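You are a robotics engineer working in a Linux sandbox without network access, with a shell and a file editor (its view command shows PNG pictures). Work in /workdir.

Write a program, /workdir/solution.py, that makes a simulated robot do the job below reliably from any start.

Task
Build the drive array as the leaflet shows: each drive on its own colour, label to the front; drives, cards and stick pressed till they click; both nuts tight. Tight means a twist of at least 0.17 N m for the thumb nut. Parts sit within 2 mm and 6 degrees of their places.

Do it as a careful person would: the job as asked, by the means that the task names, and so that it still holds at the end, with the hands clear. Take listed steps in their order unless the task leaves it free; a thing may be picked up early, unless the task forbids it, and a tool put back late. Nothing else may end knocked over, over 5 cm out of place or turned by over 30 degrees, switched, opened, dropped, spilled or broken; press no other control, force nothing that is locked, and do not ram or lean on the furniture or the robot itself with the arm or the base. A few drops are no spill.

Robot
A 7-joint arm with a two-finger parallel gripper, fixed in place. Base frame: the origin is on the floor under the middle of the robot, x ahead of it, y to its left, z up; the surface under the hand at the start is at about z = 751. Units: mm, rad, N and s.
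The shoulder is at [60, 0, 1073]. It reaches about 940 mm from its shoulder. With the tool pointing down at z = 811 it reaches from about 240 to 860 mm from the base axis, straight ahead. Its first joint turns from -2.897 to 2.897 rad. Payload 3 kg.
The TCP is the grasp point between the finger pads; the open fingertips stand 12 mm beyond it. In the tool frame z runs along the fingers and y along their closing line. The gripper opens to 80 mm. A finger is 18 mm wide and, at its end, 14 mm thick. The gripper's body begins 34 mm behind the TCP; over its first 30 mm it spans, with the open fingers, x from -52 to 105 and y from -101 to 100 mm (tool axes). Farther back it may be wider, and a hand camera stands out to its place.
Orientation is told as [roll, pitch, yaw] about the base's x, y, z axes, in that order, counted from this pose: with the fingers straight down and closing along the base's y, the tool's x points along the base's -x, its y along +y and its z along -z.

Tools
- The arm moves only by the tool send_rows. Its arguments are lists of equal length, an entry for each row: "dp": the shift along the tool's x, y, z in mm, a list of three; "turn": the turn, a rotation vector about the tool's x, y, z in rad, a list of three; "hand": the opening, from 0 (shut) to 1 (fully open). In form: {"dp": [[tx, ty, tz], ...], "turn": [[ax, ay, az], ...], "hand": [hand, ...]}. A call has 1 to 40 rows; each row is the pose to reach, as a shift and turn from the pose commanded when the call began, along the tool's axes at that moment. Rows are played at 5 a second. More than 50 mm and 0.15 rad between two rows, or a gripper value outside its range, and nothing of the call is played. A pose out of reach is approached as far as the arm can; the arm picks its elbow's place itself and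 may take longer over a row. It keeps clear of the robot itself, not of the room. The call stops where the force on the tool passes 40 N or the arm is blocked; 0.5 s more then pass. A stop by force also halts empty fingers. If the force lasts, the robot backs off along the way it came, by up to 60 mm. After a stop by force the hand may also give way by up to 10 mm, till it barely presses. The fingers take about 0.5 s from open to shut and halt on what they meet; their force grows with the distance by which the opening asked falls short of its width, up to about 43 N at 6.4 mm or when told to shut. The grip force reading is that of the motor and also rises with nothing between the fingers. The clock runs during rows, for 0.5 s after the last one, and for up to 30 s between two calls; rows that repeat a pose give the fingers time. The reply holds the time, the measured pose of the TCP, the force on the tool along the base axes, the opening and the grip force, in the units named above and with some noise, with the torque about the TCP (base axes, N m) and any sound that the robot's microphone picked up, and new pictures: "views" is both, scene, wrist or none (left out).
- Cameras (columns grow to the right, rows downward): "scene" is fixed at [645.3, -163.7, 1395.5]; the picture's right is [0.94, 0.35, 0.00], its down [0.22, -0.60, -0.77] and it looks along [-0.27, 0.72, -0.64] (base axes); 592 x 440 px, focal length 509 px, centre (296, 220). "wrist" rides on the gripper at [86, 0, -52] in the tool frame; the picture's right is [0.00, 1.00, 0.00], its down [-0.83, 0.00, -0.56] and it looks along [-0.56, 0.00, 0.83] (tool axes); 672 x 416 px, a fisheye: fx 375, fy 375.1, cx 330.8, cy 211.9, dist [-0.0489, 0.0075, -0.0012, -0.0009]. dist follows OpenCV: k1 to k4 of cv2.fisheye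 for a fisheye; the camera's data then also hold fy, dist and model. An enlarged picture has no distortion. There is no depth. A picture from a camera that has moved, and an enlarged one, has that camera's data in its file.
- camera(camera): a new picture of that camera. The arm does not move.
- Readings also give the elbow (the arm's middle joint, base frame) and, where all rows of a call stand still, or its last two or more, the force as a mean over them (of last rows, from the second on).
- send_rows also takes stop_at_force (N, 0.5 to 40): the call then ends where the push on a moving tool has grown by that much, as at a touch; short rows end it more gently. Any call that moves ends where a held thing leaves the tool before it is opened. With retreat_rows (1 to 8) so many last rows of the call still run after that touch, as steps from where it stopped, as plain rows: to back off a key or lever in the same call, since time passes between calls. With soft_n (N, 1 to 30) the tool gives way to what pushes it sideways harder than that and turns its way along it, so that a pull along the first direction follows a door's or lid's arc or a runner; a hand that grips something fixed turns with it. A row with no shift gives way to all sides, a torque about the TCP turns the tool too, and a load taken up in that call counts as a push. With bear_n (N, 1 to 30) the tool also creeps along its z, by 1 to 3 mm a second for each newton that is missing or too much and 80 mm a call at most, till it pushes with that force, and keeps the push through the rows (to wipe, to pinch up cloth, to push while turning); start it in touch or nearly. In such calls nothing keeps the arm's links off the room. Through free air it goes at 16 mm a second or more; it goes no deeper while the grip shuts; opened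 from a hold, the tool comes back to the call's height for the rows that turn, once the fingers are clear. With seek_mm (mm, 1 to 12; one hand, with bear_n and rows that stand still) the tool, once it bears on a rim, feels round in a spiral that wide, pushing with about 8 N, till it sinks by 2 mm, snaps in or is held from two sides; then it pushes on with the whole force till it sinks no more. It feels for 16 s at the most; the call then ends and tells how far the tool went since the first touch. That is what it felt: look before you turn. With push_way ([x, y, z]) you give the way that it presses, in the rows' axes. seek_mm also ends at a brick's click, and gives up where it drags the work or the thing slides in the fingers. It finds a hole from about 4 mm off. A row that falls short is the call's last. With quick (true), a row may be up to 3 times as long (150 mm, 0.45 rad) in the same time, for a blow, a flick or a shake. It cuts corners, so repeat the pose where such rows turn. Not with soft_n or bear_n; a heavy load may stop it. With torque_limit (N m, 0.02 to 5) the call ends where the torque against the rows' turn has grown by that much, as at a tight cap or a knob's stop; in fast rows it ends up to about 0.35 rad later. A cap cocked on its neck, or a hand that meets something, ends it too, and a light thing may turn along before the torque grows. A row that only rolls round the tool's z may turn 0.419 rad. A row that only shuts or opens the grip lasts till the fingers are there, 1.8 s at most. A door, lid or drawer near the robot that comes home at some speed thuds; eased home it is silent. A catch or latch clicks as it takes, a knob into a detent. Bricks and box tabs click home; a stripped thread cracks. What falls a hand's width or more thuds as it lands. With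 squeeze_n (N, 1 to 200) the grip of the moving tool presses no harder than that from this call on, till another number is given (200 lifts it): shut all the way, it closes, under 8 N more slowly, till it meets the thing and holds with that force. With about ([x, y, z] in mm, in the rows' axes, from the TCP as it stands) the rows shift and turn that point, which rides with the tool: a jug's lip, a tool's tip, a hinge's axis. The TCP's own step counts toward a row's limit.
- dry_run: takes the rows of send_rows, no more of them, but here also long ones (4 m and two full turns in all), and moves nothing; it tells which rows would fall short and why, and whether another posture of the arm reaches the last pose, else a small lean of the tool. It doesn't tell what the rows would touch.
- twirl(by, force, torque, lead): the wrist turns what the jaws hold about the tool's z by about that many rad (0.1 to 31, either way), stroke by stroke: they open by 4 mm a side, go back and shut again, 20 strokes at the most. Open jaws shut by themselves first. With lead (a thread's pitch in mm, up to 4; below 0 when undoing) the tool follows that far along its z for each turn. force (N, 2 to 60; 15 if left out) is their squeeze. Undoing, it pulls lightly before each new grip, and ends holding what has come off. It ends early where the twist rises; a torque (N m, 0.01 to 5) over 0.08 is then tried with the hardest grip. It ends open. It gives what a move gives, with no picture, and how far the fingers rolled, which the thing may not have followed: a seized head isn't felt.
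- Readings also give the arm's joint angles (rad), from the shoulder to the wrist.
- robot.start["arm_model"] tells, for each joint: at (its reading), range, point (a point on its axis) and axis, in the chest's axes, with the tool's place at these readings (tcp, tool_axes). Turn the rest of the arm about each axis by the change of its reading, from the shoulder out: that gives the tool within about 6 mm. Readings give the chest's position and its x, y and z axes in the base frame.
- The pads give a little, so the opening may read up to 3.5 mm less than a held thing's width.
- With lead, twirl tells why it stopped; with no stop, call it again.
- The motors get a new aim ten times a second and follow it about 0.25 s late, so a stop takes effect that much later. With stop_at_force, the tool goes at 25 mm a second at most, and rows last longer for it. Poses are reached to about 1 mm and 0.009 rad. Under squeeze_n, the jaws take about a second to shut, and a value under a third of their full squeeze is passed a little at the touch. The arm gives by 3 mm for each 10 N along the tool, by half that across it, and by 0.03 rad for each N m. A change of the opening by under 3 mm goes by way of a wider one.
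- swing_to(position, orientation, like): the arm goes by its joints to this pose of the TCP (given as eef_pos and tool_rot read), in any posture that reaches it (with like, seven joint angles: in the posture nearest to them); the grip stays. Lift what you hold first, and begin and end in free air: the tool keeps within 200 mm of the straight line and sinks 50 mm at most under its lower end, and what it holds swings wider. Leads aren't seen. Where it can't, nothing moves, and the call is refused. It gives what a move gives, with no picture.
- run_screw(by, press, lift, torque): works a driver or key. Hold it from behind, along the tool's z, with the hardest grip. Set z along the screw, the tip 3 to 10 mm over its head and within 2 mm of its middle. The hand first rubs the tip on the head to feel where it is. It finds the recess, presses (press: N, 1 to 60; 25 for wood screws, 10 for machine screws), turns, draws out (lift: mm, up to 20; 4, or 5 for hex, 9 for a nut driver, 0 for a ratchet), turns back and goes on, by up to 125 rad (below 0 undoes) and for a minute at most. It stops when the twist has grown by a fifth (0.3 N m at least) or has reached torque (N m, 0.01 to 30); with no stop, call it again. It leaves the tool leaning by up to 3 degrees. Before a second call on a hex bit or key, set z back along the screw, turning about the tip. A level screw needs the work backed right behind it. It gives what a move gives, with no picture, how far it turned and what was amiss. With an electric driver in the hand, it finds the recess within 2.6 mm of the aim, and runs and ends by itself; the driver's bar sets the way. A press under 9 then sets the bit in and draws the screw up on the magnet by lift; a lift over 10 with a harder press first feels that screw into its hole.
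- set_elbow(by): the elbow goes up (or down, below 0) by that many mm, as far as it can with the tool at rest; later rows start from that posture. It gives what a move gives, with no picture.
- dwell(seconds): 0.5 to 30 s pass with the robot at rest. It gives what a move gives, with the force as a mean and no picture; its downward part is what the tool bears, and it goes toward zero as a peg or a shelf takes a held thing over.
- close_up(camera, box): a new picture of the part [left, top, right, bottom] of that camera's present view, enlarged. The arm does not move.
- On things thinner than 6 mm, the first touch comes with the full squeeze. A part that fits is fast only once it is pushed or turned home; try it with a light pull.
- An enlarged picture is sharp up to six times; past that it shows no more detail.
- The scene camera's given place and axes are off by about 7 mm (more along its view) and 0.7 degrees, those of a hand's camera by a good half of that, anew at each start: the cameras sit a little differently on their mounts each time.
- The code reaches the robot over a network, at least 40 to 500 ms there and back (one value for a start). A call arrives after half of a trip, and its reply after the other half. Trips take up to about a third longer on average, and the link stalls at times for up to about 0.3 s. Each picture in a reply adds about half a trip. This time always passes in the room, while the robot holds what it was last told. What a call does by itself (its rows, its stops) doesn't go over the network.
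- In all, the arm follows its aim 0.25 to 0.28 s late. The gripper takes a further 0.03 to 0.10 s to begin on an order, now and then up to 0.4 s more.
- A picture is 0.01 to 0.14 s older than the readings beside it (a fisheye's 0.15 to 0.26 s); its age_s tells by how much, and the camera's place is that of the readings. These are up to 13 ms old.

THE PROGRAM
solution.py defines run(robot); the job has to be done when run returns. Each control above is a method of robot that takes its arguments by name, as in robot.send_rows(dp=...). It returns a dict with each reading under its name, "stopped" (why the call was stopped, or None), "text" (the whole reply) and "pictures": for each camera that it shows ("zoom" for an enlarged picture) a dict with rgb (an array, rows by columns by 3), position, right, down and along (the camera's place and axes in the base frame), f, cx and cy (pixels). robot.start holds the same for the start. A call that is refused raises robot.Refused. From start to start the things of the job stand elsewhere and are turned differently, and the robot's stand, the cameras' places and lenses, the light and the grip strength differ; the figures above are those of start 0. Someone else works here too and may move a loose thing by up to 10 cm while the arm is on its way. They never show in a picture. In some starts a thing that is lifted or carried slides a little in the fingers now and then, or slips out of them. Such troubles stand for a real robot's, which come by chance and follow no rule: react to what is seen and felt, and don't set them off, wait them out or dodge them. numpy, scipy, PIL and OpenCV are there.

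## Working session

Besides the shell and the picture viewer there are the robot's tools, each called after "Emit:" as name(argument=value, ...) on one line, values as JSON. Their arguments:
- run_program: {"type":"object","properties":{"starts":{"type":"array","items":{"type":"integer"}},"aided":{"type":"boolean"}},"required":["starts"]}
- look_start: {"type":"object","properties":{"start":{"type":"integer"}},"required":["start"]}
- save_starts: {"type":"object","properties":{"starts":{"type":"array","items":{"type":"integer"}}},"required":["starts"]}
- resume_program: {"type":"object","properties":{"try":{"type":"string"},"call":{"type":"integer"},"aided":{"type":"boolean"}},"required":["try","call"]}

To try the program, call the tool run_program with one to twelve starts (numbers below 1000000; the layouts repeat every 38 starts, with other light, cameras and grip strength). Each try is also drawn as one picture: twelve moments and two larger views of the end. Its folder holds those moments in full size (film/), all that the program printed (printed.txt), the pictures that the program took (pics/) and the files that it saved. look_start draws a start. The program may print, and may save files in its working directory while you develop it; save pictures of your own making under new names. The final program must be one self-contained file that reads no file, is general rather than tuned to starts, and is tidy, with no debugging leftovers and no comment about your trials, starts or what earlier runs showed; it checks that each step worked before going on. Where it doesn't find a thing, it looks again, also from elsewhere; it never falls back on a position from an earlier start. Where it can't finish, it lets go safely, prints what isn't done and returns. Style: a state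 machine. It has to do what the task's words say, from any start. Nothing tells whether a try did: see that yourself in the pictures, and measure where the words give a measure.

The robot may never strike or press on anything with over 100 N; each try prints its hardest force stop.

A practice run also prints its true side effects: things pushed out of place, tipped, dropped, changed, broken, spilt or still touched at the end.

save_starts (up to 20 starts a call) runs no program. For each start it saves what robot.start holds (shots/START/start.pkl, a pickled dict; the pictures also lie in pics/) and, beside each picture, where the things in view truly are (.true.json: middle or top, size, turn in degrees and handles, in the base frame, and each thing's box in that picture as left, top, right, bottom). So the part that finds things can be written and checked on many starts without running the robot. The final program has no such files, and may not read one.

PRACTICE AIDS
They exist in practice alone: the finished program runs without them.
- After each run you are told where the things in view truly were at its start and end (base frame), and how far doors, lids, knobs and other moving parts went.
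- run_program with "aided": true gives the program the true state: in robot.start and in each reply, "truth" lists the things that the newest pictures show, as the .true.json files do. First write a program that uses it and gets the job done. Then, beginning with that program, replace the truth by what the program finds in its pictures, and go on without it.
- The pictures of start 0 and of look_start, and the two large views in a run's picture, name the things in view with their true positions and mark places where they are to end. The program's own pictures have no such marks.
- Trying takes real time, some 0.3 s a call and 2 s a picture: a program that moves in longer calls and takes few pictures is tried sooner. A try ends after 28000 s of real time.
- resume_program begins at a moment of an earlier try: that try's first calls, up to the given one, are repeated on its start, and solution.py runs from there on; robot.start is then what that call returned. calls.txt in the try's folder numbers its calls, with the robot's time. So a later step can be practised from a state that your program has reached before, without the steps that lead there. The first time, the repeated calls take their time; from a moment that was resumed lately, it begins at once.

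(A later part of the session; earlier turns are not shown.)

```bash
cd /workdir && wc -l src/*.py && cat src/10_head.py src/20_models.py
```

```text
   86 src/10_head.py
  186 src/20_models.py
  233 src/30_vision.py
  155 src/35_finder.py
  166 src/40_arm.py
   98 src/50_room.py
  155 src/55_parts.py
  168 src/60_sight.py
  187 src/70_job.py
 1434 total
"""Builds the drive array that the leaflet shows.

Every part is found by fitting the edges of its model to pictures of the hand camera, which is
first calibrated on the chassis.  A grip is chosen that is free at the part's stand and at its
seat, the part is measured again in the fingers, and it is set in by feel.  A state machine
(class Job) takes the parts in the leaflet's order and checks every step before the next.

Units are mm, rad and N.  Poses are 4x4 matrices in the base frame.  A part's own frame has its
origin in the middle of its foot, with z up.
"""
import functools
import itertools
from collections import namedtuple

import cv2
import numpy as np
from scipy.optimize import least_squares
from scipy.spatial.transform import Rotation

UP = np.array([0.0, 0.0, 1.0])
TOOL_DOWN = np.diag([-1.0, 1.0, -1.0])


# ----------------------------------------------------------------------------- geometry

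def rot(vector):
    return cv2.Rodrigues(np.asarray(vector, float))[0]


def rotvec(R):
    return Rotation.from_matrix(R).as_rotvec()


def frame(position=(0, 0, 0), R=np.eye(3)):
    T = np.eye(4)
    T[:3, :3], T[:3, 3] = R, position
    return T


def flat(x=0.0, y=0.0, z=0.0, yaw=0.0):
    return frame((x, y, z), rot(UP * yaw))


def inverse(T):
    return frame(-T[:3, :3].T @ T[:3, 3], T[:3, :3].T)


def apply(T, points):
    return np.asarray(points, float) @ T[:3, :3].T + T[:3, 3]


def shifted(T, by):
    return frame(T[:3, 3] + by, T[:3, :3])


def raised(T, by):
    return shifted(T, UP * by)


def yaw_of(T):
    return np.arctan2(T[1, 0], T[0, 0])


def lean_of(T):
    return np.arccos(min(1.0, abs(T[2, 2])))


def angle_between(A, B):
    return np.linalg.norm(rotvec(A[:3, :3].T @ B[:3, :3]))


def distance(A, B):
    return np.linalg.norm(A[:3, 3] - B[:3, 3])


def unit(v):
    return v / (np.linalg.norm(v, axis=-1, keepdims=True) + 1e-12)


def wrapped(angle, period=2 * np.pi):
    return (angle + period / 2) % period - period / 2


def spaced(low, high, step):
    return np.linspace(low, high, max(2, int(np.ceil((high - low) / step)) + 1))


# ----------------------------------------------------------------------------- models

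class Solid:
    """An upright block; `corner` rounds its upright edges and `bevel` its level ones."""

    def __init__(self, sx, sy, z0, z1, x=0.0, y=0.0, corner=0.0, bevel=0.0):
        self.middle = np.array([x, y, (z0 + z1) / 2])
        self.half = np.array([sx, sy, z1 - z0]) / 2
        self.corner, self.bevel = corner, bevel

    def vertices(self):
        rings = []
        for a in np.linspace(0, np.pi / 2, 4 if self.bevel else 1):
            inset, rise = self.bevel * (1 - np.cos(a)), self.half[2] - self.bevel * (1 - np.sin(a))
            sx, sy = 2 * (self.half[:2] - inset)
            rings += [rounded(sx, sy, z, corner=max(0.0, self.corner - inset)) for z in (-rise, rise)]
        return np.vstack(rings) + self.middle

    def gap(self, points):
        """Distance of points from the block, below zero inside it."""
        d = np.abs(points - self.middle) - self.half
        d2 = d[..., :2] + self.corner
        side = np.linalg.norm(np.maximum(d2, 0), axis=-1) + np.minimum(d2.max(-1), 0) - self.corner
        d = np.stack([side, d[..., 2]], -1)
        return np.linalg.norm(np.maximum(d, 0), axis=-1) + np.minimum(d.max(-1), 0)

    def hides(self, eye, points, margin):
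        """Whether the block, grown by margin, lies between the eye and each point."""
        half = self.half + margin
        half[:2] -= 0.3 * self.corner * (margin < 0)
        way = points - eye
        way = np.where(np.abs(way) < 1e-9, 1e-9, way)
        a, b = (self.middle - half - eye) / way, (self.middle + half - eye) / way
        enter, leave = np.minimum(a, b).max(-1), np.maximum(a, b).min(-1)
        return (enter < leave) & (enter < 1) & (leave > 0)


def disc(diameter, z0, z1, x=0.0, y=0.0, bevel=0.0):
    return Solid(diameter, diameter, z0, z1, x, y, diameter / 2, bevel)


def rounded(sx, sy, z, x=0.0, y=0.0, corner=0.0):
    """The corners of a level rectangle, rounded if asked."""
    points = []
    steps = np.linspace(0, np.pi / 2, 1 if corner == 0 else 4 if corner < 5 else 9)
    for k, (u, v) in enumerate(((1, 1), (-1, 1), (-1, -1), (1, -1))):
        for a in steps + k * np.pi / 2:
            points.append([x + u * (sx / 2 - corner) + corner * np.cos(a),
                           y + v * (sy / 2 - corner) + corner * np.sin(a), z])
    return np.array(points)


def circle(diameter, z, x=0.0, y=0.0):
    a = np.arange(16) * np.pi / 8
    r = diameter / 2 * 1.013
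    return np.c_[x + r * np.cos(a), y + r * np.sin(a), np.full(16, z)]


def loop(points, normal=UP):
    """Edges (start, end, normals of the two faces beside it) round a flat figure."""
    return [(a, b, normal, normal) for a, b in zip(points, np.roll(points, -1, 0))]


def block_edges(solid):
    edges, axes = [], np.eye(3)
    for k, u, v in itertools.product(range(3), (-1, 1), (-1, 1)):
        n1, n2 = u * axes[(k + 1) % 3], v * axes[(k + 2) % 3]
        mid = solid.middle + (n1 + n2) * solid.half
        edges.append((mid - axes[k] * solid.half, mid + axes[k] * solid.half, n1, n2))
    return edges


def cut(starts, ends, step):
    """Cuts segments into pieces: their middles, their spans and the segments they stem from."""
    length = np.linalg.norm(ends - starts, axis=1)
    count = np.where(length > 0.25, np.ceil(length / step), 0).astype(int)
    source = np.repeat(np.arange(len(starts)), count)
    place = np.arange(len(source)) - np.repeat(np.cumsum(count) - count, count) + 0.5
    span = (ends - starts)[source] / count[source, None]
    return starts[source] + span * place[:, None], span, source


class Model:
    """solids: what takes up room; edges: sharp lines; curved: solids seen by their outline."""

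    def __init__(self, solids, edges=(), curved=(), step=5.0):
        self.solids, self.step = list(solids), step
        self.curved = [s.vertices() for s in curved]
        self.corners = np.vstack([s.vertices() for s in solids])
        self.height = self.corners[:, 2].max()
        self.middle = UP * self.height / 2
        self.radius = np.linalg.norm(self.corners - self.middle, axis=1).max()
        edges = np.array(edges, float).reshape(-1, 4, 3)
        self.points, self.spans, source = cut(edges[:, 0], edges[:, 1], step)
        self.normals = edges[source, 2:]

    def seen_edges(self, eye):
        """Middles and spans of the edge pieces that an eye in the model's frame can see."""
        facing = np.einsum('nkj,nj->nk', self.normals, unit(eye - self.points)).max(1) > 0.03
        points, spans = [self.points[facing]], [self.spans[facing]]
        for vertices in self.curved:
            along = unit(vertices.mean(0) - eye)
            side = unit(np.cross(along, [0.3, 0.5, 0.1]))
            v = (vertices - eye) @ np.array([side, np.cross(along, side), along]).T
            hull = vertices[cv2.convexHull(np.float32(v[:, :2] / v[:, 2:] * 1e3), returnPoints=False)[:, 0]]
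            p, s, _ = cut(hull, np.roll(hull, -1, 0), self.step)
            points.append(p)
            spans.append(s)
        points, spans = np.vstack(points), np.vstack(spans)
        hidden = np.any([s.hides(eye, points, -0.25) for s in self.solids], axis=0)
        return points[~hidden], spans[~hidden]


TABLE, MAT = 752.0, np.array([820.0, 400.0])
BOARD, POST_X, POST_TOP = 14.0, 43.2, 148.0
BAYS = {'red': -36.0, 'yellow': -12.0, 'green': 12.0, 'blue': 36.0}


def chassis_model():
    sockets = [(8.1, 74.3, 19.1, -108, 24), (8.7, 77.1, 22.1, -72, 0), (17.1, 9.4, 25.4, 95, -48)]
    frames = [(22.4, 38.8, 22, -107.3, -37.6), (29.8, 64.8, 24, 79.5, 14.5), (10.8, 64.8, 24, 110.4, 14.5),
              (23.8, 99, 18, -40.8, 0), (23.8, 99, 18, 40.8, 0)]
    pads = [(53.9, 12.9, 20, 0, y) for y in BAYS.values()]
    solids = [Solid(250, 132, 0, BOARD - 0.5)] + [disc(6, BOARD, POST_TOP, x) for x in (-POST_X, POST_X)]
    solids += [Solid(sx, sy, BOARD, z, x, y) for sx, sy, z, x, y in sockets + frames + pads]
    edges = [e for figure in sockets + pads for e in loop(rounded(*figure))]
    edges += [e for y in BAYS.values() for e in loop(rounded(44, 2.9, 20.1, 0, y))]
    return Model(solids, edges, solids[1:3], step=7)


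def comb_model():
    """The origin lies under the hole, and the teeth point along +x."""
    back, floor, tip = -7.7, 5.5, 12.3
    figure = [(back, -48), (tip, -48)]
    for y in BAYS.values():
        figure += [(tip, y - 7.55), (floor, y - 7.55), (floor, y + 7.55), (tip, y + 7.55)]
    figure += [(tip, 48), (back, 48)]
    body = Solid(tip - back, 96, 0, 60, (tip + back) / 2)
    sides = [e for e in block_edges(body) if min(e[0][2], e[1][2]) < 59 and (e[0][2] != e[1][2] or e[0][0] < 0)]
    return Model([body], loop(np.array([(x, y, 60) for x, y in figure])) + loop(circle(7.2, 60)) + sides)


def card_model():
    """The heat sink is on the -x side."""
    board, tab, sink = Solid(1.6, 91.7, 8, 64), Solid(1.6, 70, 0, 8), Solid(8.2, 32, 19, 45, -4.9)
    fins = [(np.array([-9, y, 19]), np.array([-9, y, 45]), [-1, 0, 0], [0, np.sign(y), 0]) for y in (-16, 16)]
    return Model([board, tab, sink], block_edges(board) + fins)


def drive_model():
    """The label is on the -y side."""
    body, cap = Solid(69.4, 9.2, 0, 100), Solid(69.8, 9.6, 100, 110, corner=1.9, bevel=0.8)
    return Model([body, cap], [e for e in block_edges(body) if min(e[0][2], e[1][2]) < 99], [cap])


def plate_model():
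    sheet, handle = Solid(106, 99.4, 0, 4), Solid(14, 60, 4, 20, corner=2, bevel=1)
    holes = [e for x in (-POST_X, POST_X) for e in loop(circle(7.5, 4, x))]
    return Model([sheet, handle], loop(rounded(106, 99.4, 4)) + holes, [handle], step=7)


def block_model(*size):
    body = Solid(*size)
    return Model([body], block_edges(body))


def curved_model(solids, edges=(), others=()):
    return Model(list(solids) + list(others), edges, solids, step=3)


MODELS = {
    'chassis': chassis_model(),
    'battery': curved_model([Solid(17.8, 33.5, 0, 42, corner=3.6, bevel=1)], loop(rounded(11.5, 26.5, 41.8, corner=2))),
    'memory': block_model(1.4, 68, 0, 30),
    'card': card_model(),
    'filter': block_model(6, 59.7, 0, 60),
    'stick': curved_model([Solid(18, 8, 12, 48.2, corner=2.8, bevel=2.5)], others=[Solid(12, 4.5, 0, 12)]),
    'fan': block_model(24.8, 59.7, 0, 60),
    'comb': comb_model(),
    'sleeve': curved_model([disc(15, 0, 57)], loop(circle(14.4, 57)) + loop(circle(7, 57))),
    'drive': drive_model(),
    'plate': plate_model(),
    'nut': curved_model([disc(24, 10, 20), disc(13, 0, 10)], loop(circle(6.5, 20))),
}
```

```bash
cd /workdir && cat src/30_vision.py src/35_finder.py
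```

```text
# ----------------------------------------------------------------------------- pictures and fitting

CAMERA_PLACE = np.array([86.39, 0.0, -52.1])
CAMERA_AXES = np.array([[0, 1, 0], [-0.8269, 0, -0.5624], [-0.5624, 0, 0.8269]])


class Picture:
    """A picture with its camera; tool and opening are those of the moment it was taken."""

    def __init__(self, data, tool=np.eye(4), opening=80.0, mount=np.zeros(6)):
        self.rgb = np.asarray(data['rgb'])
        self.size = np.array(self.rgb.shape[1::-1])
        self.f = np.array([data['f'], data.get('fy', data['f'])])
        self.centre = np.array([data['cx'], data['cy']]) - 0.5
        self.dist = data.get('dist') if data.get('model') == 'fisheye' else None
        self.given = np.array(data['position'], float), np.array([data[k] for k in ('right', 'down', 'along')], float)
        self.tool, self.opening = tool, opening
        self.cast = np.zeros(3, np.float32)
        self.correct(mount)

    def tone(self):
        return cv2.GaussianBlur(np.sqrt(np.float32(self.rgb) + 4), (0, 0), 0.8)

    def correct(self, mount):
        """mount: how the camera truly sits, as shift (mm) and turn (mrad) in the tool's axes."""
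        R = self.tool[:3, :3]
        self.eye = self.given[0] + R @ mount[:3]
        self.axes = self.given[1] @ rot(R @ mount[3:] / 1000).T

    def project(self, points):
        return self.pixels((points - self.eye) @ self.axes.T)

    def pixels(self, v):
        if self.dist is None:
            return v[..., :2] / np.maximum(v[..., 2:], 1e-3) * self.f + self.centre
        r = np.linalg.norm(v[..., :2], axis=-1, keepdims=True) + 1e-9
        a = np.minimum(np.arctan2(r, v[..., 2:]), 1.4)
        return v[..., :2] / r * a * np.polyval([*self.dist[::-1], 1], a * a) * self.f + self.centre

    def inside(self, pixels, border=2):
        return ((pixels > border) & (pixels < self.size - 1 - border)).all(-1)

    def unhidden(self, points, others=()):
        """Which points are hidden neither by the fingers nor by the (model, pose) pairs."""
        clear = np.ones(points.shape[:-1], bool)
        hand = [(finger_solids(self.opening) + [Solid(44, 204, -100, -34)], self.tool)]
        for solids, pose in hand + [(m.solids, T) for m, T in others]:
            back = inverse(pose)
            eye, local = apply(back, self.eye), apply(back, points)
            for solid in solids:
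                clear &= ~solid.hides(eye, local, 0.6)
        return clear

    def past_fingers(self, pixels):
        """Which pixels the hand does not cover."""
        free = np.ones(self.rgb.shape[:2], np.uint8)
        if np.linalg.norm(self.eye - self.tool[:3, 3]) < 150:
            for solid in finger_solids(self.opening):
                outline = self.project(apply(self.tool, solid.middle + (solid.vertices() - solid.middle) * 1.25))
                cv2.fillConvexPoly(free, cv2.convexHull(np.int32(np.clip(outline, -3000, 3000))), 0)
        return sample(free, pixels) > 0


def finger_solids(opening, sides=(-1, 1)):
    """From the pad up: width, inner and outer face, and the span along the tool's z."""
    steps = [(18.4, 0, 13.8, -6, 12), (19, 3, 17, -10, -6), (20, 6, 19.8, -15, -10),
             (20.5, 8, 23, -21, -15), (21, 9, 25.5, -34, -21)]
    return [Solid(width, outer - inner, z0, z1, 0, side * (opening + inner + outer) / 2)
            for side in sides for width, inner, outer, z0, z1 in steps]


def sample(image, pixels):
    grid = np.float32(pixels).reshape(len(pixels), -1, 2)
    values = cv2.remap(image, grid[..., 0], grid[..., 1], cv2.INTER_LINEAR, borderMode=cv2.BORDER_REPLICATE)
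    return values.reshape(pixels.shape[:-1] + image.shape[2:])


class Edges:
    """A model's edge pieces in one picture, with the strength of the colour step across each."""
    STEP = 0.5

    def __init__(self, picture, model, pose, reach, others=(), floor=-1.0):
        points, spans = model.seen_edges(apply(inverse(pose), picture.eye))
        world = apply(pose, points)
        pixel = picture.project(world)
        along = picture.project(apply(pose, points + spans / 2)) - picture.project(apply(pose, points - spans / 2))
        length = np.linalg.norm(along, axis=1)
        keep = picture.inside(pixel, 5) & picture.unhidden(world, others) & (points[:, 2] > floor) & (length > 1)
        self.picture, self.points, self.pixel = picture, points[keep], pixel[keep]
        self.normal = unit(along[keep])[:, ::-1] * [1, -1]
        self.scale = picture.f[0] / np.linalg.norm(world[keep] - picture.eye, axis=1)
        self.weight = np.minimum(length[keep] / self.scale / model.step, 1.0)
        if not keep.any():
            self.offsets, self.strength = np.zeros(3), np.zeros((0, 3))
            return
        n = int(np.clip(reach * self.scale.mean(), 3, 90) / self.STEP)
        self.offsets = np.arange(-n, n + 1) * self.STEP
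        across = np.arange(-n - 2, n + 3) * self.STEP
        grid = (self.pixel[:, None, None] + self.normal[:, None, None] * across[None, :, None, None]
                + along[keep][:, None, None] * np.linspace(-0.4, 0.4, 7)[None, None, :, None])
        profile = sample(picture.tone, grid).mean(2)
        self.strength = np.linalg.norm(profile[:, 4:] - profile[:, :-4], axis=-1)

    def shift(self, pose):
        """How far, in pixels, each piece lies from where it was sampled."""
        return ((self.picture.project(apply(pose, self.points)) - self.pixel) * self.normal).sum(1)

    def merit(self, blur):
        """Strength from 0 to 1, only where it peaks, spread over blur pixels."""
        s = np.float32(self.strength)
        crisp = np.maximum(s - cv2.blur(s, (25, 1), borderType=cv2.BORDER_REPLICATE) * 0.8, 0)
        width = 2 * int(blur / self.STEP / 2) + 1
        spread = cv2.dilate(crisp / (crisp + 0.35), np.ones((1, width), np.uint8))
        return cv2.GaussianBlur(spread, (0, 0), sigmaX=0.5 + width / 4, sigmaY=0.01)

    def match(self, window):
        """Picks the likeliest step within about window mm of each piece."""
        s = self.strength
        peak = np.zeros(s.shape, bool)
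        peak[:, 1:-1] = (s[:, 1:-1] > s[:, :-2]) & (s[:, 1:-1] >= s[:, 2:])
        near = np.exp(-0.5 * (self.offsets / np.maximum(window * self.scale, 1.2)[:, None]) ** 2)
        value = peak * s / (s + 0.5) * near
        row, k = np.arange(len(s)), np.clip(value.argmax(1), 1, s.shape[1] - 2)
        a, b, c = s[row, k - 1], s[row, k], s[row, k + 1]
        self.found = self.offsets[k] + self.STEP * np.clip(0.5 * (a - c) / np.minimum(a - 2 * b + c, -1e-6), -1, 1)
        self.trust = (value[row, k] > 0.02) * np.clip((b - 0.08) / 0.5, 0, 1)

    def misfit(self, pose):
        return (self.shift(pose) - self.found) / self.scale


Fit = namedtuple('Fit', 'pose quality edges spread')


def twisted(pose, basis, x, pivot):
    """The pose moved by x along basis (rows: shift and turn about the pivot, in the model's axes)."""
    twist = x @ basis
    R = rot(twist[3:])
    return pose @ frame(twist[:3] + pivot - R @ pivot, R)


def slopes(edges, pose, basis, pivot):
    return np.stack([edges.shift(twisted(pose, basis, x, pivot)) - edges.shift(pose)
                     for x in np.eye(len(basis)) * 0.01], 1) * 100


def search(sets, pose, basis, pivot, limits):
    """The best of a grid of moves along the first rows of basis."""
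    step = max(0.35, np.prod(2 * np.array(limits)) ** (1 / len(limits)) / 9000 ** (1 / len(limits)))
    grid = np.array(list(itertools.product(*[spaced(-v, v, step) for v in limits])))
    basis = basis[:len(limits)]
    score = -0.03 * ((grid / limits) ** 2).sum(1) * sum(e.weight.sum() for e in sets) / 3
    for e in sets:
        merit = e.merit(step * e.scale.mean())
        k = np.rint((grid @ slopes(e, pose, basis, pivot).T - e.offsets[0]) / e.STEP).astype(int)
        score += merit[np.arange(len(merit)), np.clip(k, 0, merit.shape[1] - 1)] @ e.weight
    return twisted(pose, basis, grid[score.argmax()], pivot), step


def fit(pictures, model, pose, basis, limits, doubt, pivot=None, others=(), floor=-1.0):
    """Fits a model to pictures, starting from pose.

    basis: the ways it may move, each scaled to move its edges by about 1 mm.  The first
    len(limits) ways are searched that far; doubt tells how far each way is expected to be off.
    """
    pivot = model.middle if pivot is None else pivot

    def gather(at, reach):
        sets = [Edges(p, model, at, reach, others, floor) for p in pictures]
        return [e for e in sets if len(e.points)]

    window = 0.5
    while len(limits):
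        sets = gather(pose, 1.2 * np.linalg.norm(limits) + 1)
        if not sets:
            break
        pose, step = search(sets, pose, basis, pivot, limits)
        limits = [min(v, 2.5 * step) for v in limits] if step > 0.6 else ()
    start, x = pose, np.zeros(len(basis))
    for window in (0.7, 0.5, 0.35, 0.3):
        sets = gather(pose, 3 * window)
        if not sets:
            return Fit(pose, 0.0, [], np.full(len(basis), 99.0))
        for e in sets:
            e.match(window)
        J = np.vstack([slopes(e, pose, basis, pivot) / e.scale[:, None] for e in sets])
        r = np.concatenate([e.misfit(pose) for e in sets])
        tolerance = np.concatenate([np.maximum(0.6 * window, 0.6 / e.scale) for e in sets])
        w = np.concatenate([e.weight * e.trust for e in sets])
        prior, dx = np.diag(1 / np.square(doubt)), np.zeros(len(basis))
        for _ in range(4):
            agree = 1 / (1 + ((r + J @ dx) / tolerance) ** 2) ** 2
            H = J.T * (w * agree / 0.3 ** 2) @ J + prior
            dx = -np.linalg.solve(H, J.T @ (w * agree / 0.3 ** 2 * r) + prior @ x)
        x += dx
        pose = twisted(start, basis, x, pivot)
    good = np.abs(r + J @ dx) < 2 * tolerance
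    quality = w[good].sum() / max(sum(e.weight.sum() for e in sets), 4.0)
    return Fit(pose, quality, sets, np.sqrt(np.diag(np.linalg.inv(H))))


def free_basis(model):
    """Shift along x and y, turn about z; then shift along z, turn about x and about y."""
    return np.diag([1, 1, 1] + [1 / model.radius] * 3)[[0, 1, 5, 2, 3, 4]]



def calibrate(pictures, model, fits):
    """How the hand camera sits (see Picture.correct) and where the model is, from several views."""
    basis, start = free_basis(model), fits[0].pose
    start = flat(*start[:3, 3], yaw_of(start))
    doubt = np.array([4, 4, 4, 10, 10, 10, 20, 20, 20, 20, 0.15, 0.15])
    sets = [e for f in fits for e in f.edges]

    def posed(x):
        for picture in pictures:
            picture.correct(x[:6])
        return twisted(start, basis, x[6:], np.zeros(3))

    def misfit(x):
        pose = posed(x)
        return np.concatenate([e.misfit(pose) * np.sqrt(e.weight * e.trust) for e in sets] + [0.2 * x / doubt])

    x = np.zeros(12)
    for window, loss, scale in ((0.6, 'soft_l1', 0.5), (0.4, 'cauchy', 0.2), (0.3, 'cauchy', 0.15)):
        x = least_squares(misfit, x, loss=loss, f_scale=scale, x_scale=doubt).x
        pose = posed(x)
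        sets = [e for e in (Edges(p, model, pose, 3 * window) for p in pictures) if len(e.points)]
        for e in sets:
            e.match(window)
    return x[:6], pose, np.median(np.abs(np.concatenate([e.misfit(pose)[e.trust > 0.5] for e in sets])))

# ----------------------------------------------------------------------------- finding things

PALETTE = {
    'mat': (172, 160, 132), 'board': (50, 86, 60), 'purple': (112, 80, 135), 'teal': (55, 100, 98),
    'crimson': (105, 45, 40), 'white': (215, 207, 183), 'orange': (260, 152, 80), 'black': (72, 71, 69),
    'steel': (150, 146, 139), 'brass': (215, 168, 76), 'red': (205, 75, 66), 'yellow': (235, 195, 62),
    'green': (82, 158, 90), 'blue': (76, 112, 192),
}


def shade(rgb):
    """Two measures of hue and one of brightness, all of which the light merely shifts."""
    r, g, b = np.moveaxis(np.log(np.float32(rgb) + 12), -1, 0)
    return np.stack([r - g, b - g, (r + g + b) / 3], -1)


def likeness(shades, colour):
    """From 0 to 1; a colour may show paler or deeper, and darker or lighter, than it is."""
    aim = shade(PALETTE[colour])
    depth = np.linalg.norm(aim[:2])
    way = aim[:2] / (depth + 1e-3)
    d = shades - aim
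    along, across = d[..., :2] @ way, d[..., :2] @ [way[1], -way[0]]
    slack = 0.05 + 0.3 * depth * (colour != 'mat'), 0.05 + 0.12 * depth
    return np.float32(np.exp(-0.5 * ((along / slack[0]) ** 2 + (across / slack[1]) ** 2 + (d[..., 2] / 0.45) ** 2)))


def balance(picture, points):
    """Sets the picture's colour cast from points that mostly lie on the bare mat."""
    pixels = picture.project(points)
    pixels = pixels[picture.inside(pixels) & picture.unhidden(points)]
    if len(pixels) > 12:
        picture.cast = np.median(shade(sample(picture.rgb, pixels)), axis=0) - shade(PALETTE['mat'])


# lines: middles and spans of level edge pieces; patches: (colour, points, weight); period: of its turn
Template = namedtuple('Template', 'lines patches period')


class Overview:
    """Pictures laid onto level planes above a patch of the table, to find things by template."""
    BINS = 8

    def __init__(self, pictures, place, size, step):
        self.pictures, self.place, self.step = pictures, place, step
        x, y = np.meshgrid(*[np.arange(-s / 2, s / 2, step) for s in size])
        self.grid = np.stack([x, y, 0 * x], -1)
        self.maps = {}

    def views(self, z):
        points = apply(self.place, self.grid + UP * z)
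        for picture in self.pictures:
            pixels = np.float32(picture.project(points))
            yield picture, pixels, picture.inside(pixels) & picture.past_fingers(pixels)

    def edge_maps(self, z):
        """For each direction, how clearly the pictures agree on an edge along it."""
        if z not in self.maps:
            total, count = 0, 0.5
            for picture, pixels, seen in self.views(z):
                tone = cv2.GaussianBlur(sample(picture.tone, pixels), (0, 0), 0.6)
                gx, gy = (cv2.Sobel(tone, cv2.CV_32F, *d) / 4 for d in ((1, 0), (0, 1)))
                xx, yy, xy = (cv2.blur(v.sum(-1), (3, 3)) for v in (gx * gx, gy * gy, gx * gy))
                size = np.sqrt(xx + yy)
                gain = seen / ((size + 0.6) * (size + 0.05))
                total = total + np.array([np.maximum(((yy - xx) * np.cos(a) - 2 * xy * np.sin(a)) * gain, 0)
                                          for a in np.arange(self.BINS) * 2 * np.pi / self.BINS], np.float32)
                count = count + seen
            self.maps[z] = np.float32(total / count)
        return self.maps[z]

    def colour_map(self, z, colour):
        if (z, colour) not in self.maps:
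            total, count = 0, 0.5
            for picture, pixels, seen in self.views(z):
                total = total + seen * likeness(shade(sample(picture.rgb, pixels)) - picture.cast, colour)
                count = count + seen
            self.maps[z, colour] = np.float32(total / count)
        return self.maps[z, colour]

    def summed(self, layers, points, yaw):
        """For each place, the mean of the layers at the points turned by yaw."""
        h, w = self.grid.shape[:2]
        total = np.zeros((h, w), np.float32)
        for layer, (x, y) in zip(layers, np.rint(apply(flat(yaw=yaw), points)[:, :2] / self.step).astype(int)):
            if abs(x) < w and abs(y) < h:
                total[max(0, -y):h - max(0, y), max(0, -x):w - max(0, x)] += \
                    layer[max(0, y):h - max(0, -y), max(0, x):w - max(0, -x)]
        return total / len(points)

    def find(self, template, count=1, apart=20.0, allowed=True):
        """The best matches as (score, pose), the best first."""
        points, spans = template.lines
        heights = [4 * int(round(z / 4)) for z in points[:, 2]]
        slants = np.arctan2(spans[:, 1], spans[:, 0])
        radius = np.linalg.norm(points[:, :2], axis=1).max()
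        best = turn = np.zeros(self.grid.shape[:2], np.float32)
        for yaw in spaced(0, template.period, 1.6 * self.step / radius)[:-1]:
            bins = np.rint((slants + yaw) / np.pi * self.BINS).astype(int) % self.BINS
            lines = self.summed([self.edge_maps(z)[k] for z, k in zip(heights, bins)], points, yaw)
            colours = sum(weight * self.summed([self.colour_map(p[0, 2], colour)] * len(p), p, yaw)
                          for colour, p, weight in template.patches)
            score = lines * (0.1 + np.maximum(colours, 0))
            best, turn = np.maximum(best, score), np.where(score > best, np.float32(yaw), turn)
        best, found = best * allowed, []
        for _ in range(count):
            k = np.unravel_index(best.argmax(), best.shape)
            found.append((float(best[k]), self.place @ flat(*self.grid[k][:2], 0, turn[k])))
            best[np.linalg.norm(self.grid - self.grid[k], axis=-1) < apart] = 0
        return found


def ring(figure, step):
    return cut(figure, np.roll(figure, -1, 0), step)[:2]


def spread(pieces, count):
    """So many of the edge pieces, evenly spread along their length."""
    length = np.cumsum(np.linalg.norm(pieces[1], axis=1))
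    pick = np.searchsorted(length, (np.arange(count) + 0.5) / count * length[-1])
    return pieces[0][pick], pieces[1][pick]


def lattice(xs, ys, z):
    return np.array([(x, y, z) for x in xs for y in ys], float)


def chassis_template():
    patches = [('board', lattice(range(-110, 111, 44), (-55, 55), BOARD), 0.6)]
    patches += [(colour, lattice((-18, 0, 18), (y - 3.5, y + 3.5), 20), 0.15) for colour, y in BAYS.items()]
    return Template(ring(rounded(248, 130, BOARD), 20), patches, 2 * np.pi)


def mat_template():
    inner, outer = (ring(rounded(*MAT + 2 * d, 0), 70)[0] for d in (-25, 25))
    return Template(ring(rounded(*MAT, 0), 50), [('mat', inner, 1.0), ('mat', outer, -0.6)], np.pi)


def part_template(model, colours, rest=np.eye(4), period=2 * np.pi):
    """What a part shows from above as it rests; colours: one for each of its solids, or None."""
    points, spans = model.seen_edges(apply(inverse(rest), UP * 500))
    points, spans = apply(rest, points), spans @ rest[:3, :3].T
    level = np.abs(spans[:, 2]) < 0.3 * np.linalg.norm(spans, axis=1)
    patches = []
    for solid, colour in zip(model.solids, colours):
        if colour:
            corners = apply(rest, solid.vertices())
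            low, high = corners.min(0), corners.max(0)
            z = 4 * int((high[2] - min(4.0, (high[2] - low[2]) / 2)) / 4 + 0.5)
            (x, y), size = (low + high)[:2] / 2, (high - low)[:2]
            for extent, weight in ((np.maximum(size - 4, 0.5), 1.0), (size + 12, -0.6)):
                figure = rounded(*extent, z, x, y, extent.min() / (2 if size.max() < 1.1 * size.min() < 30 else 8))
                patches.append((colour, spread(ring(figure, 1), 10)[0], weight / sum(map(bool, colours))))
    return Template(spread((points[level], spans[level]), 40), patches, period)
```

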